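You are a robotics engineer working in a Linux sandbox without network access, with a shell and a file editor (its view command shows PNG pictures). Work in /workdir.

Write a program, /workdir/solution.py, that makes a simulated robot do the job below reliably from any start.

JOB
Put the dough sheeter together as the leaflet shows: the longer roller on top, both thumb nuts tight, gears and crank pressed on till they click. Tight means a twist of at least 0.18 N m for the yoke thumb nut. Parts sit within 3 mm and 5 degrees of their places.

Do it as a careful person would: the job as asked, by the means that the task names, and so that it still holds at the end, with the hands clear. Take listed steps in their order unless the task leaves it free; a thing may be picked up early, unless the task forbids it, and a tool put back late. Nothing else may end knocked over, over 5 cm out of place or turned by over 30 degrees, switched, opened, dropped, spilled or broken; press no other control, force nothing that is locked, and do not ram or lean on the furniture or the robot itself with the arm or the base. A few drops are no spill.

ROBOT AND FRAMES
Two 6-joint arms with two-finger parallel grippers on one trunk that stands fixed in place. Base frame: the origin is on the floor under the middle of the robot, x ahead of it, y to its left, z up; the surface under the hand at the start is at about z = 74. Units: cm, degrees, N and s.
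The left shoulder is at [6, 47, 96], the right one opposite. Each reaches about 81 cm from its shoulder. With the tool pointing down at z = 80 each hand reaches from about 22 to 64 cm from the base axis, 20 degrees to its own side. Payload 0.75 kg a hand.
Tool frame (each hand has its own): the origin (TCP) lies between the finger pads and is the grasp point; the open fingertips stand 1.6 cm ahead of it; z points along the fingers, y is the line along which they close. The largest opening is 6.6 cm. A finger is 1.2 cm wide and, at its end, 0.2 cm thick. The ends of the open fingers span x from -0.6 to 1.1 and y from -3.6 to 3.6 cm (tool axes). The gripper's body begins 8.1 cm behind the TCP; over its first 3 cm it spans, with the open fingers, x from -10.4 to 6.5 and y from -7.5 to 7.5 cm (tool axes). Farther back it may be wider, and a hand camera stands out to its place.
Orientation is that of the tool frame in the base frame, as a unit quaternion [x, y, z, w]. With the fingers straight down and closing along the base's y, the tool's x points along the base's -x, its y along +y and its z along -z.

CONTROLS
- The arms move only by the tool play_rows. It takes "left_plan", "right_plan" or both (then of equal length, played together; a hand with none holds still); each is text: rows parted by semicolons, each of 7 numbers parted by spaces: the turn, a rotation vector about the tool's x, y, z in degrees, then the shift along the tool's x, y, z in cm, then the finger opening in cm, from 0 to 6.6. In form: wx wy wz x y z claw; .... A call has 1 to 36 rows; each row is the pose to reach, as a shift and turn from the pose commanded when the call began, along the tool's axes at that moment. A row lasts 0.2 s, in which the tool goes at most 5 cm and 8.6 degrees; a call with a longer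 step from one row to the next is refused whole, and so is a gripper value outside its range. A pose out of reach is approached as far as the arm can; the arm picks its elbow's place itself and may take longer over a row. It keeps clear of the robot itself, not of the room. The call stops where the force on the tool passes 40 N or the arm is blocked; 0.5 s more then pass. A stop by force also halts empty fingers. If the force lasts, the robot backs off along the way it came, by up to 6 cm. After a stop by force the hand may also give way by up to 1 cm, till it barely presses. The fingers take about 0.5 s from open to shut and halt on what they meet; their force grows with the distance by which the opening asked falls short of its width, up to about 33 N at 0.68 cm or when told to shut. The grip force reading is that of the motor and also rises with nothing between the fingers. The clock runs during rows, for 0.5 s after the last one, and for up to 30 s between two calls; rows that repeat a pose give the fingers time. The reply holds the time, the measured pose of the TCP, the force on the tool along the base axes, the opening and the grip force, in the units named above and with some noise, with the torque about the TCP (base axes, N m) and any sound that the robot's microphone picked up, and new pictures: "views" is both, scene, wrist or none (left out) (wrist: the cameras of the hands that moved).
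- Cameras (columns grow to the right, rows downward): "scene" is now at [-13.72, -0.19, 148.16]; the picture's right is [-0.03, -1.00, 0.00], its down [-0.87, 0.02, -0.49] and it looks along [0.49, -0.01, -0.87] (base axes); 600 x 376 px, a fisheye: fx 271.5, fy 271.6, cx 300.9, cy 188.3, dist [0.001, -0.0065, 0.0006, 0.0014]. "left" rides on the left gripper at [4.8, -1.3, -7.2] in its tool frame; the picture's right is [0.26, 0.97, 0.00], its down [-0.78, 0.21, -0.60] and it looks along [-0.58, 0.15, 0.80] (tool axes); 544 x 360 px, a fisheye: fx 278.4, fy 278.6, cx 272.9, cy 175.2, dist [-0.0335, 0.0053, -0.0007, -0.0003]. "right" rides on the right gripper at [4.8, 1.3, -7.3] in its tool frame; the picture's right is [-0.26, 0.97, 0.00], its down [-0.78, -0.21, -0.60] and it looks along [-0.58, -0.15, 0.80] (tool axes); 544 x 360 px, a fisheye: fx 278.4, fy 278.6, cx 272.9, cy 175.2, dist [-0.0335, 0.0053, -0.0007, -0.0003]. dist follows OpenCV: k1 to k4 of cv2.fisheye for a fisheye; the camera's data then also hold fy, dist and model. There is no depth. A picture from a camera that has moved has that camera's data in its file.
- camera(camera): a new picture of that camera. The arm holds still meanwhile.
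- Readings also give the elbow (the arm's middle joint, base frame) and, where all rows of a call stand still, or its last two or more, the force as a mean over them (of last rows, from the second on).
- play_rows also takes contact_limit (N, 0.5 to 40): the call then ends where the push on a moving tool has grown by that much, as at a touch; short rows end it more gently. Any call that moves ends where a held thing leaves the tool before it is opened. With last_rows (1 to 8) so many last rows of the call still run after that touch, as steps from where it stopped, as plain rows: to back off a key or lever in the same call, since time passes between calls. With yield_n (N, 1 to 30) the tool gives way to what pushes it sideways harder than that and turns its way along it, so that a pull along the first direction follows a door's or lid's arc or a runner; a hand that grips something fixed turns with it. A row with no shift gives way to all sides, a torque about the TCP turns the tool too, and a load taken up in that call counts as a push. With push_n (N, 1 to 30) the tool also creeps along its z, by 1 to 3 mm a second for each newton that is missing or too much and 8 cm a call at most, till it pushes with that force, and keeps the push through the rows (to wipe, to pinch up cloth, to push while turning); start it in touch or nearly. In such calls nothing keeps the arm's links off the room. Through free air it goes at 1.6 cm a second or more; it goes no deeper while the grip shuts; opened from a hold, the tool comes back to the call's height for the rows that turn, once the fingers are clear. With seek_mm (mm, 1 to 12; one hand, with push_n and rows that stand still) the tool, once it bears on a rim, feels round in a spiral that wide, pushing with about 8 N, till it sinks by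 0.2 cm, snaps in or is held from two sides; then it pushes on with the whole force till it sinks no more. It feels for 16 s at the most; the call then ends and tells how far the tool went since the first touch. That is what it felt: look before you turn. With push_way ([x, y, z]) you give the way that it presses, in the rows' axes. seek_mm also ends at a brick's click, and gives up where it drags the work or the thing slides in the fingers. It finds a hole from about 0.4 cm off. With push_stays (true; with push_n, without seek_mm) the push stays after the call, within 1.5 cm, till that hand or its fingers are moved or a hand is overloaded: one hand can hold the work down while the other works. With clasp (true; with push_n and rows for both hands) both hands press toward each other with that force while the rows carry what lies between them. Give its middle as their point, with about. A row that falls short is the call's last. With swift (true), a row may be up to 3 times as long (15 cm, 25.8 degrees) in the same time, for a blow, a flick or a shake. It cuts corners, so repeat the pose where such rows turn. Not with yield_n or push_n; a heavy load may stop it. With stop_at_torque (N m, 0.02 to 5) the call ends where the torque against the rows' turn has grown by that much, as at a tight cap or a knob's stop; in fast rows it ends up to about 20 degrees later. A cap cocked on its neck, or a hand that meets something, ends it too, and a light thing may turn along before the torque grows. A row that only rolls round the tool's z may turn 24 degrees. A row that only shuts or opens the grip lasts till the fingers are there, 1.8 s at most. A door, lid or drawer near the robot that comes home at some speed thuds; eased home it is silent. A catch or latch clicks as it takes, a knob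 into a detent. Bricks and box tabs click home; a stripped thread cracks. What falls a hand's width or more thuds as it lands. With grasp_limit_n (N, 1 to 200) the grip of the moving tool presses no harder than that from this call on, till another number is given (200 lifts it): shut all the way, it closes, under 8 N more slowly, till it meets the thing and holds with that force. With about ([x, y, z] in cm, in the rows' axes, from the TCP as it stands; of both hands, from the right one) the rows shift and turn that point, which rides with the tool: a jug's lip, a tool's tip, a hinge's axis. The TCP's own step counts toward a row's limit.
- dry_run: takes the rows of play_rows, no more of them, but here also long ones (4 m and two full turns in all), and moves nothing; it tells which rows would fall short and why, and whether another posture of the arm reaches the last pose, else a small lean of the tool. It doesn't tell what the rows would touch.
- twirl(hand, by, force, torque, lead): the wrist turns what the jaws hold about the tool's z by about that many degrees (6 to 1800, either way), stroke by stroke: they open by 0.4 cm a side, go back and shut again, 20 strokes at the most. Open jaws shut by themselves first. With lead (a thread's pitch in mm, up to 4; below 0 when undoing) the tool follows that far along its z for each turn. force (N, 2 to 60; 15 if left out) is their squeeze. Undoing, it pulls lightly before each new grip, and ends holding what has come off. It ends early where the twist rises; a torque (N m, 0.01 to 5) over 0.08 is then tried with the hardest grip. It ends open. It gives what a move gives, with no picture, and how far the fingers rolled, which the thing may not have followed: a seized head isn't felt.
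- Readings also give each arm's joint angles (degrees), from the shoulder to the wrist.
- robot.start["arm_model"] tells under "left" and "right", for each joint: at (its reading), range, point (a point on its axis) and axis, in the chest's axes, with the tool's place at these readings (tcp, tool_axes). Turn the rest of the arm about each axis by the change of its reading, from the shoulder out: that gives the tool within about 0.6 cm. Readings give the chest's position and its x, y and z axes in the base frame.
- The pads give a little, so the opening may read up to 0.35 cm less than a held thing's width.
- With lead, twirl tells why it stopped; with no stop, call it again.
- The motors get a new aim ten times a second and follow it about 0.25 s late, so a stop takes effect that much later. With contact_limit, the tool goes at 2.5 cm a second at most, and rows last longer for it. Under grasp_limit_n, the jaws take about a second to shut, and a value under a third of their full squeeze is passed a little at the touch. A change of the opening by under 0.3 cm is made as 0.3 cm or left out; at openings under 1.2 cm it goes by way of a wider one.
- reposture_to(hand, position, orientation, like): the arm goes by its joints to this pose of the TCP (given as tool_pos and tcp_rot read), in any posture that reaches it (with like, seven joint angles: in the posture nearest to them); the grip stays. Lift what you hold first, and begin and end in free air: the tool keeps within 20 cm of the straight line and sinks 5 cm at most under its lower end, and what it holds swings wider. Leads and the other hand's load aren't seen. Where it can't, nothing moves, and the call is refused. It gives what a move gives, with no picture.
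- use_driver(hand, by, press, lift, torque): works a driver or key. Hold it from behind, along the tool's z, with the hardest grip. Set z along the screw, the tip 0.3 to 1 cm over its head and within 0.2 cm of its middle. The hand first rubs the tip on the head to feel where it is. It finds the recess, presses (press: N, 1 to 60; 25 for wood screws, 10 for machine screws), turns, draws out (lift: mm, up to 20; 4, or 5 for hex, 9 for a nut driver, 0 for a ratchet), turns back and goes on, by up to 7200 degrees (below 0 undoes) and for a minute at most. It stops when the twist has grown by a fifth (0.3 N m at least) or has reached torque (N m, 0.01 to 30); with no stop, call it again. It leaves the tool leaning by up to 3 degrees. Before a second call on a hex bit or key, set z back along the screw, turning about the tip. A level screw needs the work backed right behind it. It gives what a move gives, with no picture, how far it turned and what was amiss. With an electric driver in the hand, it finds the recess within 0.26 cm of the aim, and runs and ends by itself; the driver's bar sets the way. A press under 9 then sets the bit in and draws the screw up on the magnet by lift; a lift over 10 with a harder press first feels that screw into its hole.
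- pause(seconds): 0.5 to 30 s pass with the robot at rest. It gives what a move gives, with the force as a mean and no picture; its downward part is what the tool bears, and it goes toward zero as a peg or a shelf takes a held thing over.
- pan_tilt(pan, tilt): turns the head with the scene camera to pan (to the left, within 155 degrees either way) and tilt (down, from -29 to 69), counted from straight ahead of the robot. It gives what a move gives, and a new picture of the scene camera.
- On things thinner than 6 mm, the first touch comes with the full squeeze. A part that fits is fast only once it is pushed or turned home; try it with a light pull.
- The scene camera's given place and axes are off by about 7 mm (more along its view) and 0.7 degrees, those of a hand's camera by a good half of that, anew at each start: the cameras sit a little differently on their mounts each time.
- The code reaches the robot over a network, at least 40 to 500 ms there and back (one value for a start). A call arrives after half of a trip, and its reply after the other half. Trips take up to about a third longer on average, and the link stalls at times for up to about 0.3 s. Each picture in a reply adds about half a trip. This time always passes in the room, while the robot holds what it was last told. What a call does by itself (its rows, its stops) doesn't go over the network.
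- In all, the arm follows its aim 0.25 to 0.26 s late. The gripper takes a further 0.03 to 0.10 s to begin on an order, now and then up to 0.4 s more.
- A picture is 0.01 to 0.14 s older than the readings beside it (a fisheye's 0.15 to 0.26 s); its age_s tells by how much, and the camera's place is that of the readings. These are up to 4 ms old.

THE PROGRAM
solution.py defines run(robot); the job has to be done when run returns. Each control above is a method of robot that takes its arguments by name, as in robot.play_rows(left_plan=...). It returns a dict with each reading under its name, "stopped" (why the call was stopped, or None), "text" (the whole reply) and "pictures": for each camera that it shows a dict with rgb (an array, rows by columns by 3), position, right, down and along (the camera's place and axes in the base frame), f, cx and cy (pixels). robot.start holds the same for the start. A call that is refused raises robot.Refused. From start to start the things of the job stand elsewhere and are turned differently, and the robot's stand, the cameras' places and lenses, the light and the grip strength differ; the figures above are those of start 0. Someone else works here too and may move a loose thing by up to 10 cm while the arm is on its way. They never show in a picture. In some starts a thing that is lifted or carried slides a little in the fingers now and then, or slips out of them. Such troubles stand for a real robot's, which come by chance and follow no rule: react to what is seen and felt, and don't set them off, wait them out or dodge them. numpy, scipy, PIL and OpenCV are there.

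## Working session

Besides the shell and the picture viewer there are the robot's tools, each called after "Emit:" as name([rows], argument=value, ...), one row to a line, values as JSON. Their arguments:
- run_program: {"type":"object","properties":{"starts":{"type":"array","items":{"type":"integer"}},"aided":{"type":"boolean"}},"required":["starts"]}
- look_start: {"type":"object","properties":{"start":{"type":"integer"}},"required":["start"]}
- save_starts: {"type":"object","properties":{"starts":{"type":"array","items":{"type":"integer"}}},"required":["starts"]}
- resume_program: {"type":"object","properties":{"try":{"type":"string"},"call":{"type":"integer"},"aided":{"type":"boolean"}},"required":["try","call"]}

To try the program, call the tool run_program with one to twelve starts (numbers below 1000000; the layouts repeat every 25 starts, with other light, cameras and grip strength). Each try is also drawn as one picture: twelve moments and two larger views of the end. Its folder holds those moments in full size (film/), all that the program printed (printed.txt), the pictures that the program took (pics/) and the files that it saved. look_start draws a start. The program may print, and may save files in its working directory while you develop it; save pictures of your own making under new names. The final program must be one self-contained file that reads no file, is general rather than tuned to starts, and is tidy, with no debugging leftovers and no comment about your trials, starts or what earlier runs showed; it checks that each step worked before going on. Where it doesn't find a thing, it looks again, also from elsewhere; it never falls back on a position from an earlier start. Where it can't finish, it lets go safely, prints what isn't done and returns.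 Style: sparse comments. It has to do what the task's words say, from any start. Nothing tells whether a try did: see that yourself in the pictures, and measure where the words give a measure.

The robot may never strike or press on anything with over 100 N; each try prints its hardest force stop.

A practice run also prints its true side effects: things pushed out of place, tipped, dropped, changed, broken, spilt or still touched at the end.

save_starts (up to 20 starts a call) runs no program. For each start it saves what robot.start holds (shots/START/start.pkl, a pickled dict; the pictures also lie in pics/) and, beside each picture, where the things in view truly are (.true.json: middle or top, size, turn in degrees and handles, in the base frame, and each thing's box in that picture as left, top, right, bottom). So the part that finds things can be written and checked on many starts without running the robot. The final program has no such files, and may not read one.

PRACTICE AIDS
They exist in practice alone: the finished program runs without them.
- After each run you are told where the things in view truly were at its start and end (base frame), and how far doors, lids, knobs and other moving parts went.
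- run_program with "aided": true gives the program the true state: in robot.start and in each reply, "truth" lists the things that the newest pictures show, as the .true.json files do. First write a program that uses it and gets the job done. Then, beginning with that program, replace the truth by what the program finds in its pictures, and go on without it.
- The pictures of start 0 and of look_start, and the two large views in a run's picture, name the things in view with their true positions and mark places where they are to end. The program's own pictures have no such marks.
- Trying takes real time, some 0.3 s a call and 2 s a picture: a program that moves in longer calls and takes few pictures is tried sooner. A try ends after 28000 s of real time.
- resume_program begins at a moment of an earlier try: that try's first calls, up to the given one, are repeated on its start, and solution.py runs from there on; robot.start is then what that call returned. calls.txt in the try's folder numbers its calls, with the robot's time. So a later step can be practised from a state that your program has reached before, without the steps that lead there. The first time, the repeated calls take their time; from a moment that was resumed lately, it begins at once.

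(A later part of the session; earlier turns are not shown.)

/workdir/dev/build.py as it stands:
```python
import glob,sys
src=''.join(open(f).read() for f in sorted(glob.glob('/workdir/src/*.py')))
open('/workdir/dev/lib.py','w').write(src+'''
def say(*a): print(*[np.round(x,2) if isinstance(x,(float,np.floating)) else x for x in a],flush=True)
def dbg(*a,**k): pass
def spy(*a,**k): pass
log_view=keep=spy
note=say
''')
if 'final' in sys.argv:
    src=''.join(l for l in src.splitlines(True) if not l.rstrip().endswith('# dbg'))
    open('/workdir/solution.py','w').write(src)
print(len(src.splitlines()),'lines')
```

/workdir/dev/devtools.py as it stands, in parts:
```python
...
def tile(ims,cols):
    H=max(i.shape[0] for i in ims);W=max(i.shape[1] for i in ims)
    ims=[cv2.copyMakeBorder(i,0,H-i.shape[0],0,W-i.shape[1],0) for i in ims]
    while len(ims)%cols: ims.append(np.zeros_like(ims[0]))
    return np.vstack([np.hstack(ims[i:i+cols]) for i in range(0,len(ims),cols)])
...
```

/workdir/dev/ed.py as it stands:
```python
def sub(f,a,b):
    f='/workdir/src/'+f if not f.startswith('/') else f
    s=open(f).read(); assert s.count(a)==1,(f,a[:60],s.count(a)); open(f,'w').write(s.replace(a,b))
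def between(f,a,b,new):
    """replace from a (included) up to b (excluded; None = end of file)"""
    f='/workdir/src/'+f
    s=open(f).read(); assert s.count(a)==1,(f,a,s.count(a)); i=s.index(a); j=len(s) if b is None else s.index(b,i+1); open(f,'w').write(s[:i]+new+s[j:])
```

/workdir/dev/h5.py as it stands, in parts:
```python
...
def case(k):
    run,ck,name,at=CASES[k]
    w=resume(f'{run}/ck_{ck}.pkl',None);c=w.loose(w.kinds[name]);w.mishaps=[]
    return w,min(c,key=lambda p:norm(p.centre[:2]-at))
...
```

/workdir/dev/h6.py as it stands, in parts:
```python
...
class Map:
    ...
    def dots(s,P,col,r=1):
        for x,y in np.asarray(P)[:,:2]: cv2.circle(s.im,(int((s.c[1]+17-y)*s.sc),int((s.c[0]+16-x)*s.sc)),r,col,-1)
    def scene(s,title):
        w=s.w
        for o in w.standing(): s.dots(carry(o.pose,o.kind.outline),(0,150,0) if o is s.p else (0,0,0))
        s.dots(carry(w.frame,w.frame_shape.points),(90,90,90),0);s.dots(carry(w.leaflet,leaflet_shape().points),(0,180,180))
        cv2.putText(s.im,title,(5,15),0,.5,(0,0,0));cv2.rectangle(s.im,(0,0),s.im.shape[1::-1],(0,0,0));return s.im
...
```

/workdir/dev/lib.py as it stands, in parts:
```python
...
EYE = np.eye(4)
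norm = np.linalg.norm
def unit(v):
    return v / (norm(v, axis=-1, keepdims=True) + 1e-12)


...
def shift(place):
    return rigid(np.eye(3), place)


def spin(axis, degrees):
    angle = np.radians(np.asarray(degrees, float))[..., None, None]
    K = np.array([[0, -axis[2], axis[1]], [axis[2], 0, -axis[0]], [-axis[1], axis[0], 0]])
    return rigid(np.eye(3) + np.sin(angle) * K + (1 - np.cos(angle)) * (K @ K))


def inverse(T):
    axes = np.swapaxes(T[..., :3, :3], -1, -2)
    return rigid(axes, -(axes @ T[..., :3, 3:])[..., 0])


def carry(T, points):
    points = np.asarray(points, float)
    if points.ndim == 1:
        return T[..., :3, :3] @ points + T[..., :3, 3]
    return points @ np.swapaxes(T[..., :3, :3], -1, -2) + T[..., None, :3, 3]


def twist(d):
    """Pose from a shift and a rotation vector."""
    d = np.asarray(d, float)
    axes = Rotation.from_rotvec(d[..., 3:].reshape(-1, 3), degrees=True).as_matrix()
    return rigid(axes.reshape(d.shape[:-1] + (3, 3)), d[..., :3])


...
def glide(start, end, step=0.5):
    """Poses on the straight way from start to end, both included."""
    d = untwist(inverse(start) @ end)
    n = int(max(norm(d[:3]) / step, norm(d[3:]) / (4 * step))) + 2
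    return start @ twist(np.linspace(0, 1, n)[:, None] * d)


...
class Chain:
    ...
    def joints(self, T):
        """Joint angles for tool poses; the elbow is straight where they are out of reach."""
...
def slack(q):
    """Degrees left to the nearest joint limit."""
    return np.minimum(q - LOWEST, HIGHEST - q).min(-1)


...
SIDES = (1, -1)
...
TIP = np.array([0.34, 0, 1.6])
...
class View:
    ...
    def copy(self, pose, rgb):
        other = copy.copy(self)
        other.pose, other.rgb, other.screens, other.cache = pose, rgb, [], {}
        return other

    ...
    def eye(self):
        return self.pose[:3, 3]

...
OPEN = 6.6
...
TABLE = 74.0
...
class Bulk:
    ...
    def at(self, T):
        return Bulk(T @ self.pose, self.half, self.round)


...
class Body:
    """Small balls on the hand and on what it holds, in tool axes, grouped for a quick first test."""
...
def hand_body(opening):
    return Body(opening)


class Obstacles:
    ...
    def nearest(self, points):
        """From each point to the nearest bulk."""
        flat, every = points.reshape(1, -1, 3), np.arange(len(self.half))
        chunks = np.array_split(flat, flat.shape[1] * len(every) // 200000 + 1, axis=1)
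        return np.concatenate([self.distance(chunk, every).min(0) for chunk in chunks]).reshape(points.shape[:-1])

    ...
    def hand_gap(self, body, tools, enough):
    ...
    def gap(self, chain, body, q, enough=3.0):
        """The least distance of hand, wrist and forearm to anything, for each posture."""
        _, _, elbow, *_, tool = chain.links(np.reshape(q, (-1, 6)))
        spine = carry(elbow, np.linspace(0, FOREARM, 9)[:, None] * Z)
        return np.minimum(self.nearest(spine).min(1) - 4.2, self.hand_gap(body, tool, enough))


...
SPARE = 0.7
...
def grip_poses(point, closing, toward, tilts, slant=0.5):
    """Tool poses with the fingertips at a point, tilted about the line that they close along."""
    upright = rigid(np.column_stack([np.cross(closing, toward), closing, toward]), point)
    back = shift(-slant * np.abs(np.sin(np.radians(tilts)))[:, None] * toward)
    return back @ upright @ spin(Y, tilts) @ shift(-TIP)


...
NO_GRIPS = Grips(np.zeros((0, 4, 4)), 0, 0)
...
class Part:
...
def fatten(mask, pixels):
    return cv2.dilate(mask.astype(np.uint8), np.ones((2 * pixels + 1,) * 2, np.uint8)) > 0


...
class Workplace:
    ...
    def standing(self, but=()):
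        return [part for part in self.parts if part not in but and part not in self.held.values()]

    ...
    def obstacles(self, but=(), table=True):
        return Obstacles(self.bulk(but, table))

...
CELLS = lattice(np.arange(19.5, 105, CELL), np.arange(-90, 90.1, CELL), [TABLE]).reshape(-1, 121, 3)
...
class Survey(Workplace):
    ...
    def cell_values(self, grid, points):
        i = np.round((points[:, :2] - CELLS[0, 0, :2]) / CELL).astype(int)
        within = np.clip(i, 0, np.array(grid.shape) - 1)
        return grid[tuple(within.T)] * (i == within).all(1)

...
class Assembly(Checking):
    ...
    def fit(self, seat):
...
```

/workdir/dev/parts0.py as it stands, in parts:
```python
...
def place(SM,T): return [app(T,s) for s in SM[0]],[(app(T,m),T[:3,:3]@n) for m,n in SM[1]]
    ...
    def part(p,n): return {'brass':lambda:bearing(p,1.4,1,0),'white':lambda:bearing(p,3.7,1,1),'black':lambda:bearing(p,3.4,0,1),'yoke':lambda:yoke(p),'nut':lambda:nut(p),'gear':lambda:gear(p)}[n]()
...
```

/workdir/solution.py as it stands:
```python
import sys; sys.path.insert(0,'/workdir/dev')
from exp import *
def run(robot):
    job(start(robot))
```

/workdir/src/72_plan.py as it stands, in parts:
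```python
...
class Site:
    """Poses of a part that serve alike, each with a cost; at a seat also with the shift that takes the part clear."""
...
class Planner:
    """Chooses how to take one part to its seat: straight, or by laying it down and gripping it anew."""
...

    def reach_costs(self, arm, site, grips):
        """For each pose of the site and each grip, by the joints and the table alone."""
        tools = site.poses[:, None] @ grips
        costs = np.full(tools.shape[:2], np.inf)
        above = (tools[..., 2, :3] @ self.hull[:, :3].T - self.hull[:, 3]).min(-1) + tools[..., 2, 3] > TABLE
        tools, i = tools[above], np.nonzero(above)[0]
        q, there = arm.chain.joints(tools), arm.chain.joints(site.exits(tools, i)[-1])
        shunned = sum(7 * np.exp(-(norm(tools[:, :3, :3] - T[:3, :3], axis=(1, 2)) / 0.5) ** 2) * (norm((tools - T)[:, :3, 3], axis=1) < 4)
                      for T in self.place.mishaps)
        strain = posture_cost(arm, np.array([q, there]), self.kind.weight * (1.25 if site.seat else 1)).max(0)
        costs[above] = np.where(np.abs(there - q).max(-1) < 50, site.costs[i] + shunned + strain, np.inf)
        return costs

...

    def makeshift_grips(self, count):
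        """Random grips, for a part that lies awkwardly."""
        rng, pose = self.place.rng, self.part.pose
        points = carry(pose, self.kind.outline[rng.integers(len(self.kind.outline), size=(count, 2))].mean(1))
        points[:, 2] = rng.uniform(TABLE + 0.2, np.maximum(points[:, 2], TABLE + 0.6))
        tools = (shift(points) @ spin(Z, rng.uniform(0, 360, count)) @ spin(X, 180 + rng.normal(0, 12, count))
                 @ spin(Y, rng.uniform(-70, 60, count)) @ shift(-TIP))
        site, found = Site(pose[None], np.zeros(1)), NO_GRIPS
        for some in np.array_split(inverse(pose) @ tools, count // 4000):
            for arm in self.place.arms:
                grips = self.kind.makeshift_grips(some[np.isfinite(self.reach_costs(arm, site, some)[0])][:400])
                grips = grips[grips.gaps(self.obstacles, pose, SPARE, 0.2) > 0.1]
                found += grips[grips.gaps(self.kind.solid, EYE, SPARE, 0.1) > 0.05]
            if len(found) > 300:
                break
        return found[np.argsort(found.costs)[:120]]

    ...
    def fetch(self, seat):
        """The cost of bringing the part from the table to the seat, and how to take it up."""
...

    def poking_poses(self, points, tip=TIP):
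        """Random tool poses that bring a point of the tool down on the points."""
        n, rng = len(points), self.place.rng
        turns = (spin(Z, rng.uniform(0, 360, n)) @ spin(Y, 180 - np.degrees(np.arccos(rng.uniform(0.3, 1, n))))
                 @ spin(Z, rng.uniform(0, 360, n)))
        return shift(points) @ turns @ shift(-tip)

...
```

View /workdir/tmp/a.png

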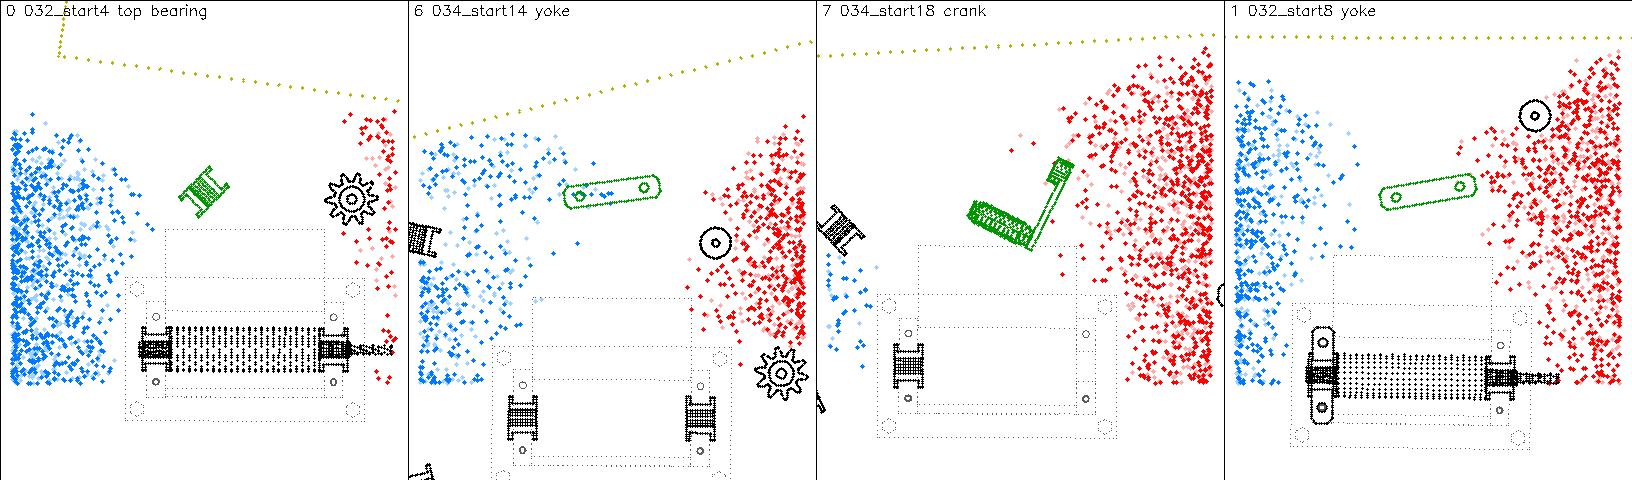

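```bash
cd /workdir && cat > /tmp/e4.py <<'E'
import sys; sys.path.insert(0,'/workdir/dev')
from ed import *
between('72_plan.py','\n    def poking_poses',None,'')
between('72_plan.py','    def makeshift_grips(self, count):','        site, found = Site(pose[None]','''    def random_tools(self, count):
        """Tool poses, in the part's axes, that have the fingertips somewhere in it."""
        rng = self.place.rng
        points = carry(self.part.pose, self.kind.outline[rng.integers(len(self.kind.outline), size=(count, 2))].mean(1))
        points[:, 2] = rng.uniform(TABLE + 0.2, np.maximum(points[:, 2], TABLE + 0.6))
        return (inverse(self.part.pose) @ shift(points) @ spin(Z, rng.uniform(0, 360, count)) @ spin(X, 180 + rng.normal(0, 12, count))
                @ spin(Y, rng.uniform(-70, 60, count)) @ shift(-TIP))

    def makeshift_grips(self, count):
        """Random grips, for a part that lies awkwardly."""
        pose = self.part.pose
''')
sub('72_plan.py','np.array_split(inverse(pose) @ tools, count // 4000)','np.array_split(self.random_tools(count), count // 4000)')
sub('72_plan.py',"""        above = (tools[..., 2, :3] @ self.hull[:, :3].T - self.hull[:, 3]).min(-1) + tools[..., 2, 3] > TABLE
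""","""        above = self.clears_table(tools)
""")
sub('72_plan.py',"""    def reach_costs(""","""    def clears_table(self, tools):
        return (tools[..., 2, :3] @ self.hull[:, :3].T - self.hull[:, 3]).min(-1) + tools[..., 2, 3] > TABLE

    def reach_costs(""")
open('/workdir/src/73_push.py','w').write('''

# ---------------------------------------------------------------- pushing a part to where it can be gripped

@dataclass
class Push:
    """Tool poses above and behind a part, at the end of the push and off it; and where the part should come to lie."""
    gain: float = 0
    arm: Arm = None
    opening: float = 0
    stops: list = None
    pose: np.ndarray = None


class Pusher(Planner):
    def __init__(self, place, part):
        super().__init__(place, part)
        tools = self.random_tools(12000)
        grips = sum((self.kind.makeshift_grips(some) for some in np.array_split(tools[self.clears_table(part.pose @ tools)], 20)), NO_GRIPS)
        self.grips = grips[grips.gaps(self.kind.solid, EYE, SPARE, 0.1) > 0.05]
        self.itself = Obstacles([b.at(part.pose) for b in self.kind.bulk])
        self.now = self.hardship(part.pose)

    def hardship(self, pose):
        """A soft least of what all grips would cost if the part lay so."""
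        total, body = 1e-9, hand_body(round(np.median(self.grips.widths) + SPARE, 1))
        for arm in self.place.arms:
            costs = self.grips.costs + self.reach_costs(arm, Site(pose[None], np.zeros(1)), self.grips.tools)[0]
            reached = np.flatnonzero(costs < 60)
            some = reached[::len(reached) // 64 + 1]
            if len(some):
                blocked = self.obstacles.gap(arm.chain, body, arm.chain.joints(pose @ self.grips.tools[some]), 0.3) < 0.25
                total += np.exp(-(costs[some] + 45 * blocked) / 6).mean() * len(reached)
        return -6 * np.log(total)

    def outcome(self, balls, move, gyration):
        """The part's pose after balls have moved along the table; None if they ride on it or it meets something."""
        pose, steps = self.part.pose, int(norm(move) / 0.1)
        for k in range(1, steps + 1):
            points = carry(inverse(pose), balls[:, :3] + k / steps * move)
            gaps = self.kind.solid.nearest(points) - balls[:, 3]
            point, depth = points[gaps.argmin()], -gaps.min()
            if depth > 0:
                way = pose[:3, :3] @ unit(self.kind.solid.nearest(point - 0.05 * np.eye(3)) - self.kind.solid.nearest(point + 0.05 * np.eye(3)))
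                if abs(way[2]) > 0.7:
                    return None
                way, centre = unit(way * (X + Y)), carry(pose, self.kind.shape.centre)
                lever = np.cross(carry(pose, point) - centre, way)[2] / gyration
                step = depth / (1 + lever ** 2)
                pose = shift(centre + step * way) @ spin(Z, np.degrees(step * lever / gyration)) @ shift(-centre) @ pose
            if (k == steps or k % 10 == 0) and self.standing.nearest(carry(pose, self.kind.outline[::8])).min() < 0.2:
                return None
        return pose if self.place.cell_values(~fatten(~self.place.top, 2), carry(pose, self.kind.outline)).all() else None

    def candidates(self, arm, body, tip):
        """Random free ways for a point of the tool to come down beside the part and move on level."""
        rng, outline, n = self.place.rng, carry(self.part.pose, self.kind.outline), 30000
        ways = carry(spin(Z, rng.uniform(0, 360, n)), X)
        spots = outline[rng.integers(len(outline), size=n)] - rng.uniform(0.5, 2, (n, 1)) * ways
        spots[:, 2] = rng.uniform(TABLE + 0.35, max(0.4 * TABLE + 0.6 * outline[:, 2].max(), TABLE + 0.6), n)
        tools = (shift(spots) @ spin(Z, rng.uniform(0, 360, n)) @ spin(Y, 180 - np.degrees(np.arccos(rng.uniform(0.2, 1, n))))
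                 @ spin(Z, rng.uniform(0, 360, n)) @ shift(-tip))
        moves = rng.uniform(2.5, 11, (n, 1)) * ways
        able = (slack(arm.chain.joints(np.array([tools, shift(moves) @ tools])) - arm.offsets) > 1.2).all(0)
        able &= (self.itself.nearest(spots) > 0.3) & self.clears_table(tools)
        tools, moves = tools[able][:1000], moves[able][:1000]
        free = (self.obstacles.hand_gap(body, tools, 0.2) > 0.15) & (self.itself.hand_gap(body, tools, 0.3) > 0.25)
        for T, move in zip(tools[free], moves[free]):
            for up in (1, 0):
                out = shift(2.8 * unit(up * Z - T[:3, 2]))
                stops = [out @ T, T, shift(move) @ T, out @ shift(move - 0.5 * unit(move)) @ T]
                legs = [glide(a, b, 0.8) for a, b in zip(stops, stops[1:])]
                q = arm.chain.joints(np.concatenate(legs))
                if (slack(q - arm.offsets).min() > 1 and self.itself.hand_gap(body, legs[0], 0.3).min() > 0.2
                        and self.obstacles.gap(arm.chain, body, q, 0.2).min() > 0.1):
                    yield stops
                    break

    def best(self, arm, body, tip, opening):
        """The push that eases the grip most, also when it comes out a little differently."""
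        gyration = norm((carry(self.part.pose, self.kind.outline) - self.part.centre)[:, :2], axis=1).mean()

        def trial(stops, aside=0.0):
            move, balls = (stops[2] - stops[1])[:3, 3], body.balls.reshape(-1, 4).copy()
            balls[:, :3] = carry(stops[1], balls[:, :3]) + aside * np.cross(Z, unit(move))
            pose = self.outcome(balls[balls[:, 2] < 2 * self.part.centre[2] - TABLE + 0.5], move, gyration)
            return Push() if pose is None else Push(self.now - self.hardship(pose), arm, opening, stops, pose)

        ways = itertools.chain.from_iterable(self.candidates(arm, body, tip) for _ in range(5))
        pushes = sorted((trial(stops) for stops in itertools.islice(ways, 60)), key=lambda push: -push.gain)
        pushes = [push for push in pushes[:6] if push.gain > 0]
        for push in pushes:
            push.gain = (push.gain + trial(push.stops, 0.3).gain + trial(push.stops, -0.3).gain) / 3
        return max(pushes, key=lambda push: push.gain, default=Push())

    def by_finger(self):
        fingers = [(0.0, TIP)] + [(OPEN, TIP + side * OPEN / 2 * Y) for side in SIDES]
        return max((self.best(arm, hand_body(opening), tip, opening) for arm in self.place.arms for opening, tip in fingers),
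                   key=lambda push: push.gain)

    def by_rake(self, arm, rake, grasp, width):
        outline = carry(grasp, rake.kind.outline)
        return self.best(arm, Body(width, outline), outline[outline[:, 2].argsort()[-12:]].mean(0), 0.0)
''')
E
python /tmp/e4.py && python dev/build.py && cd dev && cat > h7.py <<'E'
from h6 import *
ims=[]
for k in eval(sys.argv[1]):
    w,p=case(k);t=time.time();pl=Pusher(w,p);t1=time.time()-t;push=pl.by_finger();m=Map(w,p,10)
    txt=''
    if push.stops:
        old=p.pose;p.pose=push.pose;seat=[s for s in w.seats if s.kind is p.kind][-1];txt=f'cost after {Planner(w,p).fetch(seat)[0]:.0f}';p.pose=old
        m.dots(carry(push.pose,p.kind.outline),(255,0,255))
        for T,col in zip(push.stops[1:3],((255,0,0),(0,0,255))):
            B=carry(T,hand_body(push.opening).balls.reshape(-1,4)[:,:3]);m.dots(B[B[:,2]<79],col,0)
        txt+=f' {push.arm.hand} open {push.opening} z {push.stops[1][:3,2].round(1)} move {(push.stops[2]-push.stops[1])[:2,3].round(1)}'
    print(k,p.kind.name,'grips',len(pl.grips),'now %.0f gain %.0f'%(pl.now,push.gain),txt,'%.0f %.0f s'%(t1,time.time()-t),flush=True)
    ims.append(m.scene(f'{k} {p.kind.name}'))
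cv2.imwrite('../tmp/'+sys.argv[2]+'.png',tile(ims,4))
E
(timeout 560 python h7.py 0,1,2,3 a > ../tmp/a.txt 2>&1 & timeout 560 python h7.py 6,7,8,12 b > ../tmp/b.txt 2>&1; wait); cat ../tmp/a.txt ../tmp/b.txt
```

```text
2745 lines
0 top bearing grips 2975 now 49 gain 0  2 7 s
1 yoke grips 998 now 73 gain 10 cost after inf right open 6.6 z [ 0.5  0.6 -0.6] move [5.1 1.5] 0 7 s
2 yoke grips 1003 now 34 gain 0  0 19 s
3 top bearing grips 2961 now 68 gain 20 cost after 34 left open 0.0 z [ 0.6 -0.5 -0.7] move [-2.2 -2.8] 1 6 s
6 yoke grips 1080 now 58 gain 0  1 6 s
7 crank grips 991 now 53 gain 0  1 12 s
8 top bearing grips 2984 now 19 gain 0  1 11 s
12 yoke grips 1028 now 27 gain 0  0 8 s
```

```bash
cd /workdir/dev && cat > h8.py <<'E'
from h6 import *
for k in eval(sys.argv[1]):
    w,p=case(k);pl=Pusher(w,p);print(k,p.kind.name)
    for arm in w.arms:
        costs=pl.grips.costs+pl.reach_costs(arm,Site(p.pose[None],np.zeros(1)),pl.grips.tools)[0];r=np.flatnonzero(costs<60)
        g=pl.grips[r].gaps(pl.obstacles,p.pose,SPARE,.3) if len(r) else np.zeros(0)
        print('  ',arm.hand,'reached',len(r),'free',(g>.1).sum(),np.sort(costs[r][g>.1])[:4].round(),end=' | ')
        for op,tip in [(0.0, TIP)] + [(OPEN, TIP + side * OPEN / 2 * Y) for side in SIDES]:
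            t=time.time();c=list(itertools.islice(pl.candidates(arm,hand_body(op),tip),40));res=[]
            for st in c:
                balls=hand_body(op).balls.reshape(-1,4).copy();balls[:,:3]=carry(st[1],balls[:,:3]);balls=balls[balls[:,2]<2*p.centre[2]-TABLE+.5]
                o=pl.outcome(balls,(st[2]-st[1])[:3,3],2.);res.append('N' if o is None else '0' if norm(o-p.pose)<.3 else 'm')
            print(len(c),{x:res.count(x) for x in set(res)},'%.1fs'%(time.time()-t),end='; ')
        print(flush=True)
E
(timeout 560 python h8.py 0,1,2,3 a > ../tmp/a.txt 2>&1 & timeout 560 python h8.py 6,7,8,12 b > ../tmp/b.txt 2>&1; wait); cat ../tmp/a.txt ../tmp/b.txt
```

```text
0 top bearing
   left reached 0 free 0 [] | 0 {} 0.2s; 0 {} 0.2s; 0 {} 0.1s; 
   right reached 26 free 0 [] | 0 {} 0.3s; 0 {} 0.2s; 0 {} 0.2s; 
1 yoke
   left reached 1 free 0 [] | 0 {} 0.1s; 0 {} 0.2s; 0 {} 0.1s; 
   right reached 1 free 0 [] | 0 {} 0.1s; 0 {} 0.3s; 1 {'m': 1} 0.2s; 
2 yoke
   left reached 294 free 0 [] | 0 {} 0.2s; 0 {} 1.5s; 0 {} 1.6s; 
   right reached 0 free 0 [] | 0 {} 0.1s; 0 {} 0.2s; 0 {} 0.1s; 
3 top bearing
   left reached 0 free 0 [] | 0 {} 0.1s; 1 {'0': 1} 0.2s; 0 {} 0.1s; 
   right reached 3 free 0 [] | 0 {} 0.1s; 0 {} 0.2s; 0 {} 0.1s; 
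6 yoke
   left reached 13 free 0 [] | 0 {} 0.2s; 0 {} 0.3s; 0 {} 0.3s; 
   right reached 0 free 0 [] | 0 {} 0.1s; 0 {} 0.1s; 0 {} 0.1s; 
7 crank
   left reached 0 free 0 [] | 0 {} 0.1s; 0 {} 0.1s; 0 {} 0.1s; 
   right reached 42 free 0 [] | 0 {} 0.4s; 0 {} 0.7s; 1 {'m': 1} 0.7s; 
8 top bearing
   left reached 93 free 4 [23. 26. 27. 31.] | 2 {'m': 2} 0.3s; 2 {'m': 2} 0.7s; 2 {'m': 2} 0.5s; 
   right reached 10 free 0 [] | 0 {} 0.1s; 0 {} 0.2s; 0 {} 0.1s; 
12 yoke
   left reached 0 free 0 [] | 0 {} 0.1s; 0 {} 0.1s; 0 {} 0.2s; 
   right reached 86 free 6 [21. 24. 27. 27.] | 1 {'m': 1} 0.2s; 1 {'m': 1} 0.7s; 1 {'m': 1} 0.6s; 
```

```bash
cd /workdir && cat > /tmp/e5.py <<'E'
import sys; sys.path.insert(0,'/workdir/dev')
from ed import *
f='73_push.py'
sub(f,"""                blocked = self.obstacles.gap(arm.chain, body, arm.chain.joints(pose @ self.grips.tools[some]), 0.3) < 0.25
                total += np.exp(-(costs[some] + 45 * blocked) / 6).mean() * len(reached)
""","""                gaps = self.obstacles.gap(arm.chain, body, arm.chain.joints(pose @ self.grips.tools[some]), 0.3)
                total += np.exp(-(costs[some] + (gaps < 0.25) * (30 - 20 * gaps)) / 6).mean() * len(reached)
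""")
sub(f,"total, body = 1e-9,","total, body = 1e-6,")
between(f,"    def candidates(","            for up in (1, 0):",'''    def room(self, arm, body, tools, moves, least):
        """How freely the arm stands at both ends of pushes; only where that may pass least is it worked out fully."""
        q = arm.chain.joints(np.array([tools, shift(moves) @ tools]))
        room = np.minimum(0.5, (slack(q - arm.offsets).min(0) - 1) / 4)
        for gaps in (lambda i: self.obstacles.gap(arm.chain, body, q[0, i], 0.5), lambda i: self.obstacles.gap(arm.chain, body, q[1, i], 0.5),
                     lambda i: self.itself.hand_gap(body, tools[i], 0.6) - 0.1):
            i = room > least
            if i.any():
                room[i] = np.minimum(room[i], gaps(i))
        return room

    def candidates(self, arm, body, tip):
        """Free ways for a point of the tool to come down beside the part and move on level. The hand's lean is bred to fit."""
        rng, outline, n = self.place.rng, carry(self.part.pose, self.kind.outline), 1500
        ways = carry(spin(Z, rng.uniform(0, 360, n)), X)
        spots = outline[rng.integers(len(outline), size=n)] - rng.uniform(0.5, 2, (n, 1)) * ways
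        spots[:, 2] = rng.uniform(TABLE + 0.35, max(0.4 * TABLE + 0.6 * outline[:, 2].max(), TABLE + 0.6), n)
        moves = rng.uniform(2.5, 10, (n, 1)) * ways
        spots, moves = (a[self.itself.nearest(spots) > 0.45][:400] for a in (spots, moves))
        n = len(spots)
        turns = spin(Z, rng.uniform(0, 360, n)) @ spin(Y, rng.uniform(100, 180, n)) @ spin(Z, rng.uniform(0, 360, n))
        room = np.full(n, -3.0)
        for spread in np.geomspace(30, 4, 16):
            parents = np.where(rng.random(n) < 0.5, np.arange(n), np.argsort(-room)[rng.integers(n // 8, size=n)])
            tried = twist(np.c_[np.zeros((n, 3)), rng.normal(0, spread, (n, 3))]) @ turns[parents]
            found = self.room(arm, body, shift(spots) @ tried @ shift(-tip), moves, room)
            turns[found > room], room = tried[found > room], np.maximum(room, found)
        for T, move in zip((shift(spots) @ turns @ shift(-tip))[room > 0.15], moves[room > 0.15]):
''')
sub(f,"""        ways = itertools.chain.from_iterable(self.candidates(arm, body, tip) for _ in range(5))
        pushes = sorted((trial(stops) for stops in itertools.islice(ways, 60)), key=lambda push: -push.gain)
""","""        pushes = sorted(map(trial, itertools.islice(self.candidates(arm, body, tip), 50)), key=lambda push: -push.gain)
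""")
E
python /tmp/e5.py && python dev/build.py && cd dev && (timeout 570 python h7.py 0,1,2,3 a > ../tmp/a.txt 2>&1 & timeout 570 python h7.py 6,7,8,12 b > ../tmp/b.txt 2>&1; wait); cat ../tmp/a.txt ../tmp/b.txt; python -c "
import cv2,numpy as np
cv2.imwrite('../tmp/c.png',np.vstack([cv2.imread('../tmp/a.png'),cv2.imread('../tmp/b.png')]))"
```

```text
2758 lines
0 top bearing grips 2975 now 73 gain 0  2 23 s
1 yoke grips 998 now 70 gain 9 cost after inf right open 6.6 z [ 0.4  0.5 -0.8] move [3.2 0.2] 0 22 s
2 yoke grips 1003 now 32 gain 2 cost after 45 left open 6.6 z [ 0.2 -0.6 -0.7] move [-1.1 -3.1] 0 28 s
3 top bearing grips 2961 now 71 gain 45 cost after 34 left open 0.0 z [ 0.6 -0.5 -0.6] move [-1.3 -2.2] 1 12 s
6 yoke grips 1080 now 55 gain 0  1 10 s
7 crank grips 991 now 55 gain 0  1 18 s
8 top bearing grips 2984 now 19 gain 5 cost after 39 left open 6.6 z [ 0.7 -0.4 -0.6] move [1.5 3.1] 1 30 s
12 yoke grips 1028 now 26 gain 5 cost after 38 right open 6.6 z [ 0.5  0.5 -0.7] move [5.  4.4] 0 13 s
```

View /workdir/tmp/c.png

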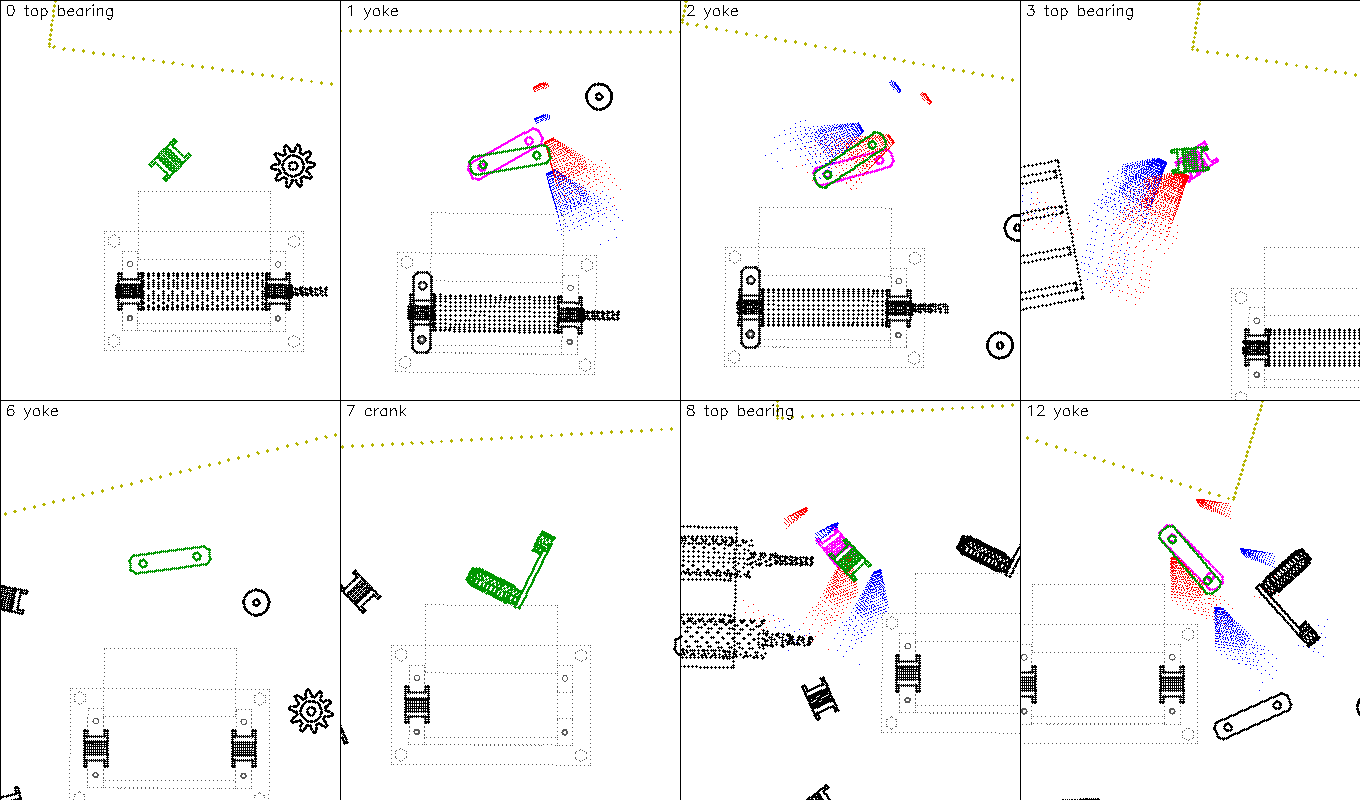

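```bash
cd /workdir/dev && cat > h9.py <<'E'
from h6 import *
ims=[]
for k in eval(sys.argv[1]):
    w,p=case(k);t=time.time();pl=Pusher(w,p);m=Map(w,p,10);K=w.kinds['yoke'];rake=Part(K,EYE)
    res=[]
    for tilt in eval(sys.argv[3]):
        g=grip_poses([0,-3,0.3],X,-Z,np.array([tilt,-tilt]));g=g[g[:,1,2].argmax()]
        for arm in w.arms: res.append((pl.by_rake(arm,rake,inverse(g),1.8),g,tilt))
    push,g,tilt=max(res,key=lambda r:r[0].gain);txt=str([round(r[0].gain) for r in res])
    if push.stops:
        old=p.pose;p.pose=push.pose;seat=[s for s in w.seats if s.kind is p.kind][-1];txt+=f' cost after {Planner(w,p).fetch(seat)[0]:.0f}';p.pose=old
        m.dots(carry(push.pose,p.kind.outline),(255,0,255))
        for T,col in zip(push.stops[1:3],((255,0,0),(0,0,255))):
            m.dots(carry(T@inverse(g),K.outline),col,0)
        txt+=f' {push.arm.hand} z {push.stops[1][:3,2].round(1)} rake {(push.stops[1]@inverse(g))[:3,1].round(1)} move {(push.stops[2]-push.stops[1])[:2,3].round(1)}'
    print(k,p.kind.name,'now %.0f'%(pl.now),txt,'%.0f s'%(time.time()-t),flush=True)
    ims.append(m.scene(f'{k} {p.kind.name}'))
cv2.imwrite('../tmp/'+sys.argv[2]+'.png',tile(ims,4))
E
(timeout 570 python h9.py 0,1,2,3 a 60,45 > ../tmp/a.txt 2>&1 & timeout 570 python h9.py 6,7,8,12 b 60,45 > ../tmp/b.txt 2>&1; wait); cat ../tmp/a.txt ../tmp/b.txt; python -c "
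import cv2,numpy as np
cv2.imwrite('../tmp/c.png',np.vstack([cv2.imread('../tmp/a.png'),cv2.imread('../tmp/b.png')]))"
```

```text
0 top bearing now 73 [20, 0, 12, 0] cost after inf left z [ 0.4 -0.8 -0.4] rake [-0.  -0.7 -0.7] move [-1.3 -4.2] 34 s
1 yoke now 70 [25, 22, 17, 30] cost after 14 right z [ 0.2  0.6 -0.8] rake [ 0.2  1.  -0.1] move [-1.   5.5] 22 s
2 yoke now 32 [13, 18, 9, 6] cost after 37 right z [ 0.3  0.7 -0.7] rake [ 0.3  0.9 -0.2] move [4.1 5.7] 30 s
3 top bearing now 71 [31, 48, 37, 28] cost after 36 right z [ 0.4  0.4 -0.8] rake [-0.1  0.5 -0.9] move [-1.3  2.5] 18 s
6 yoke now 55 [0, 0, 12, 9] cost after inf left z [ 0.3 -0.4 -0.9] rake [ 0.1 -0.9 -0.3] move [-5.9  3. ] 17 s
7 crank now 55 [0, 27, 0, 2] cost after 50 right z [ 0.3  0.3 -0.9] rake [-0.1  0.1 -1. ] move [ 1.2 -5.1] 17 s
8 top bearing now 19 [6, 0, 14, 0] cost after 33 left z [ 0.3 -0.8 -0.6] rake [-0.  -0.2 -1. ] move [-3.7 -2. ] 27 s
12 yoke now 26 [0, 2, 0, 0] cost after 3 right z [ 0.3  0.5 -0.8] rake [ 0.   0.9 -0.5] move [ 0.5 -3.6] 10 s
```

View /workdir/tmp/c.png

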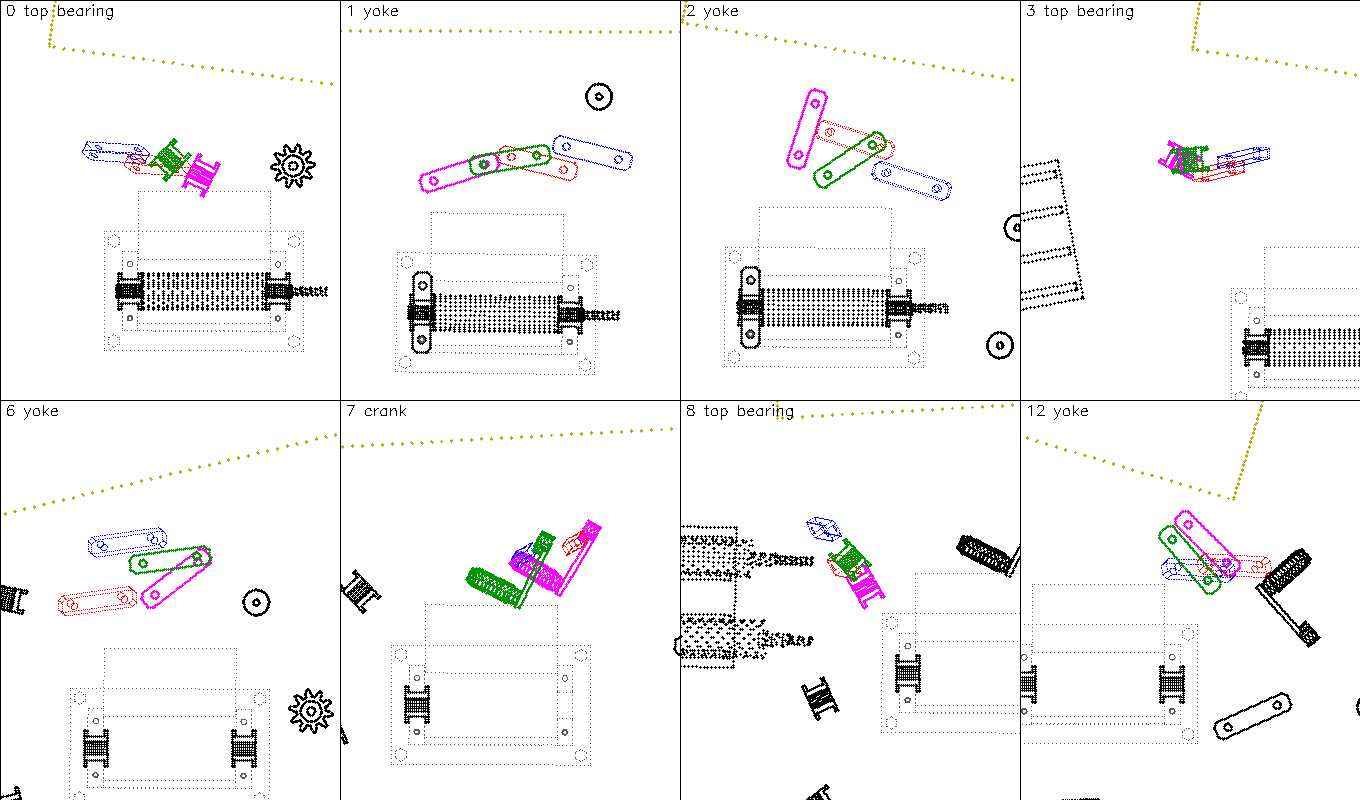

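```bash
cd /workdir && cat > src/73_push.py <<'E'


# ---------------------------------------------------------------- pushing a part to where it can be gripped

@dataclass
class Push:
    """Tool poses above and behind a part, at the end of the push and off it; and where the part should come to lie."""
    gain: float = 0
    arm: Arm = None
    opening: float = 0
    stops: list = None
    pose: np.ndarray = None


class Pusher(Planner):
    """Chooses a push that takes a part nearer to the spots where a hand stands freely."""

    def __init__(self, place, part):
        super().__init__(place, part)
        self.itself = Obstacles([b.at(part.pose) for b in self.kind.bulk])
        self.outline = carry(part.pose, self.kind.outline)
        self.gyration = norm((self.outline - part.centre)[:, :2], axis=1).mean()
        spots = CELLS[::2, ::2][place.top[::2, ::2]] + 0.8 * Z
        spots = spots[norm(spots - part.centre, axis=1) < 25]
        tools = shift(spots)[:, None] @ self.leanings(24, 40) @ shift(-TIP)
        shares = np.zeros(len(spots))
        for arm in place.arms:
            q = arm.chain.joints(tools)
            free = slack(q - arm.offsets) > 3
            free[free] = self.obstacles.gap(arm.chain, hand_body(3.0), q[free], 0.2) > 0.15 if free.any() else []
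            shares = np.maximum(shares, free.mean(1))
        self.havens = spots[shares >= min(0.25, shares.max())]

    def leanings(self, count, most):
        """Random attitudes of a tool that leans by at most so many degrees."""
        way, lean, roll = self.place.rng.random((3, count))
        return spin(Z, 360 * way) @ spin(Y, 180 - most * np.sqrt(lean)) @ spin(Z, 360 * roll)

    def remoteness(self, poses):
        return norm(carry(poses, self.kind.shape.centre)[..., None, :2] - self.havens[:, :2], axis=-1).min(-1)

    def outcomes(self, balls, radii, moves):
        """Where the part comes to lie when sets of balls move along the table, and what that gains."""
        poses, sound, solid = np.tile(self.part.pose, (len(moves), 1, 1)), np.ones(len(moves), bool), self.kind.solid
        for step, share in enumerate(np.linspace(0, 1, 81)):
            points = carry(inverse(poses), balls + share * moves[:, None])
            depths = radii - solid.nearest(points)
            point, depth = points[np.arange(len(moves)), depths.argmax(1)][:, None], np.maximum(depths.max(1), 0)
            ways = np.einsum('nij,nj->ni', poses[:, :3, :3], solid.nearest(point - 0.05 * np.eye(3)) - solid.nearest(point + 0.05 * np.eye(3)))
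            sound &= (depth == 0) | (np.abs(ways[:, 2]) < 0.07)
            ways, centres = unit(ways * (X + Y) + 1e-9), carry(poses, self.kind.shape.centre)
            levers = np.cross(carry(poses, point)[:, 0] - centres, ways)[:, 2] / self.gyration
            steps = depth / (1 + levers ** 2)
            poses = shift(centres + steps[:, None] * ways) @ spin(Z, np.degrees(steps * levers / self.gyration)) @ shift(-centres) @ poses
            if step % 20 == 19:
                sound &= self.standing.nearest(carry(poses, self.kind.outline[::20])).min(1) > 0.2
        sound &= self.place.cell_values(~fatten(~self.place.top, 3), carry(poses, self.kind.shape.centre))
        return poses, np.where(sound, self.remoteness(self.part.pose) - self.remoteness(poses), -1)

    def room(self, arm, body, tools, moves, least):
        """How freely the arm stands at both ends of pushes; only where that may pass least is it worked out fully."""
        q = arm.chain.joints(np.array([tools, shift(moves) @ tools]))
        room = np.minimum(0.5, (slack(q - arm.offsets).min(0) - 1) / 4)
        for end in (0, 1, None):
            i = room > least
            if i.any():
                gaps = self.itself.hand_gap(body, tools[i], 0.6) - 0.1 if end is None else self.obstacles.gap(arm.chain, body, q[end, i], 0.5)
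                room[i] = np.minimum(room[i], gaps)
        return room

    def candidates(self, arm, body, tip):
        """Free ways for a point of the tool to come down beside the part and push it. The hand's lean is bred to fit."""
        rng, n = self.place.rng, 3000
        ways = carry(spin(Z, rng.uniform(0, 360, n)), X)
        spots = self.outline[rng.integers(len(self.outline), size=n)] - rng.uniform(0.5, 2.5, (n, 1)) * ways
        spots[:, 2] = TABLE + rng.uniform(0.4, max(0.6 * np.ptp(self.outline[:, 2]), 0.7), n)
        moves = rng.uniform(2.5, 12, (n, 1)) * ways
        useful = (self.itself.nearest(spots) > 0.5) & (self.outcomes(spots[:, None], 0.5, moves)[1] > 0.5)
        spots, moves = spots[useful][:400], moves[useful][:400]
        n = len(spots)
        turns, room = self.leanings(n, 85), np.full(n, -3.0)
        for spread in np.geomspace(35, 4, 20 * (n > 8)):
            parents = np.where(rng.random(n) < 0.5, np.arange(n), np.argsort(-room)[rng.integers(n // 8, size=n)])
            tried = twist(np.c_[np.zeros((n, 3)), rng.normal(0, spread, (n, 3))]) @ turns[parents]
            found = self.room(arm, body, shift(spots) @ tried @ shift(-tip), moves, room)
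            turns[found > room], room = tried[found > room], np.maximum(room, found)
        for T, move in zip((shift(spots) @ turns @ shift(-tip))[room > 0.15], moves[room > 0.15]):
            for up in (1, 4, 0):
                out = shift(3 * unit(up * Z - T[:3, 2]))
                stops = [out @ T, T, shift(move) @ T, out @ shift(move - 0.5 * unit(move)) @ T]
                legs = [glide(a, b, 0.8) for a, b in zip(stops, stops[1:])]
                q = arm.chain.joints(np.concatenate(legs))
                if (slack(q - arm.offsets).min() > 1 and self.itself.hand_gap(body, legs[0], 0.3).min() > 0.2
                        and self.obstacles.gap(arm.chain, body, q, 0.2).min() > 0.1):
                    yield stops
                    break

    def best(self, arm, body, tip, opening):
        """The push that gains most, also when it runs a little to either side."""
        best = Push()
        for stops in itertools.islice(self.candidates(arm, body, tip), 100):
            move, balls = (stops[2] - stops[1])[:3, 3], body.balls.reshape(-1, 4)
            balls = balls[carry(stops[1], balls[:, :3])[:, 2] < self.outline[:, 2].max() + 0.5]
            asides = np.outer([0, -0.35, 0.35], np.cross(Z, unit(move)))
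            poses, gains = self.outcomes(carry(stops[1], balls[:, :3]) + asides[:, None], balls[:, 3], np.tile(move, (3, 1)))
            if gains.mean() > best.gain:
                best = Push(gains.mean(), arm, opening, stops, poses[0])
        return best

    def by_finger(self):
        fingers = [(0.0, TIP)] + [(OPEN, TIP + side * OPEN / 2 * Y) for side in SIDES]
        return max((self.best(arm, hand_body(opening), tip, opening) for arm in self.place.arms for opening, tip in fingers),
                   key=lambda push: push.gain)

    def by_rake(self, arm, kind, grasp, width):
        outline = carry(grasp, kind.outline)
        return self.best(arm, Body(width, outline), outline[norm(outline - TIP, axis=1).argsort()[-20:]].mean(0), 0.0)
E
python dev/build.py && cd dev && cat > h9.py <<'E'
from h6 import *
ims=[]
for k in eval(sys.argv[1]):
  w,p=case(k);m=Map(w,p,10);K=w.kinds['yoke'];im=m.scene(f'{k} {p.kind.name}');seat=[s for s in w.seats if s.kind is p.kind][-1]
  for step in range(int(sys.argv[4])):
    t=time.time();pl=Pusher(w,p);t1=time.time()-t;res=[]
    if not step: m.dots(pl.havens,(0,200,255),2)
    for tilt in eval(sys.argv[3]):
        if tilt is None: res.append((pl.by_finger(),None,None));continue
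        g=grip_poses([0,-3,0.3],X,-Z,np.array([tilt,-tilt]));g=g[g[:,1,2].argmax()]
        for arm in w.arms: res.append((pl.by_rake(arm,K,inverse(g),1.8),g,tilt))
    push,g,tilt=max(res,key=lambda r:r[0].gain);txt=' '.join('%.1f'%r[0].gain for r in res);far=pl.remoteness(p.pose);cost=np.inf
    if push.stops:
        p.pose=push.pose;cost=Planner(w,p).fetch(seat)[0];txt+=f' cost after {cost:.0f}'
        m.dots(carry(push.pose,p.kind.outline),(255,0,255))
        for T,col in zip(push.stops[1:3],((255,0,0),(0,0,255))):
            if g is not None: m.dots(carry(T@inverse(g),K.outline),col,0)
        txt+=f' {push.arm.hand} z {push.stops[1][:3,2].round(1)} rake {g is not None and (push.stops[1]@inverse(g))[:3,1].round(1)} move {(push.stops[2]-push.stops[1])[:2,3].round(1)}'
    print(k,p.kind.name,'far %.1f |'%far,txt,'%.0f/%.0f s'%(t1,time.time()-t),flush=True)
    if cost<36 or not push.stops: break
  ims.append(m.im);cv2.imwrite('../tmp/'+sys.argv[2]+'.png',tile(list(ims),4))
E
(timeout 570 python h9.py 0,1,2,3 a 60,30,0 1 > ../tmp/a.txt 2>&1 & timeout 570 python h9.py 6,7,8,12 b 60,30,0 1 > ../tmp/b.txt 2>&1; wait); cat ../tmp/a.txt ../tmp/b.txt; python -c "
import cv2,numpy as np
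cv2.imwrite('../tmp/c.png',np.vstack([cv2.imread('../tmp/a.png'),cv2.imread('../tmp/b.png')]))"
```

```text
2759 lines
0 top bearing far 22.3 | 2.2 2.0 1.5 0.0 0.0 0.0 cost after inf left z [ 0.5 -0.7 -0.5] rake [-0.  -0.8 -0.6] move [-5.3 -1.1] 1/58 s
1 yoke far 20.4 | 0.8 5.2 1.1 6.0 0.0 3.1 cost after 40 right z [ 0.2  1.  -0.2] rake [-0.2  0.4 -0.9] move [-2.9  7.6] 2/47 s
2 yoke far 16.5 | 5.9 4.4 8.1 4.9 3.3 1.8 cost after 43 left z [ 0.2 -0.9 -0.4] rake [-0.5 -0.3 -0.8] move [-6.   7.7] 3/49 s
3 top bearing far 11.2 | 6.0 3.2 4.8 4.4 0.8 1.8 cost after 32 left z [ 0.4 -0.7 -0.5] rake [ 0.  -0.6 -0.8] move [-9.2 -0.9] 2/45 s
6 yoke far 20.8 | 2.2 3.0 4.0 3.6 0.0 0.0 cost after inf left z [ 0.6 -0.7 -0.4] rake [-0.2 -0.3 -0.9] move [-4.8  8.9] 1/31 s
7 crank far 21.9 | 0.0 6.1 0.0 9.6 0.0 7.9 cost after 32 right z [ 0.4  0.8 -0.4] rake [ 0.   0.2 -1. ] move [ -4.4 -10.4] 1/38 s
8 top bearing far 21.0 | 6.1 0.0 6.2 0.0 8.1 0.0 cost after 32 left z [ 0.6 -0.7 -0.3] rake [-0.1  0.3 -0.9] move [-5.2  8.5] 1/57 s
12 yoke far 17.0 | 0.0 6.7 0.0 10.6 0.0 3.1 cost after 5 right z [ 0.5  0.7 -0.4] rake [-0.1  0.2 -1. ] move [-8.8 -7.5] 1/21 s
```

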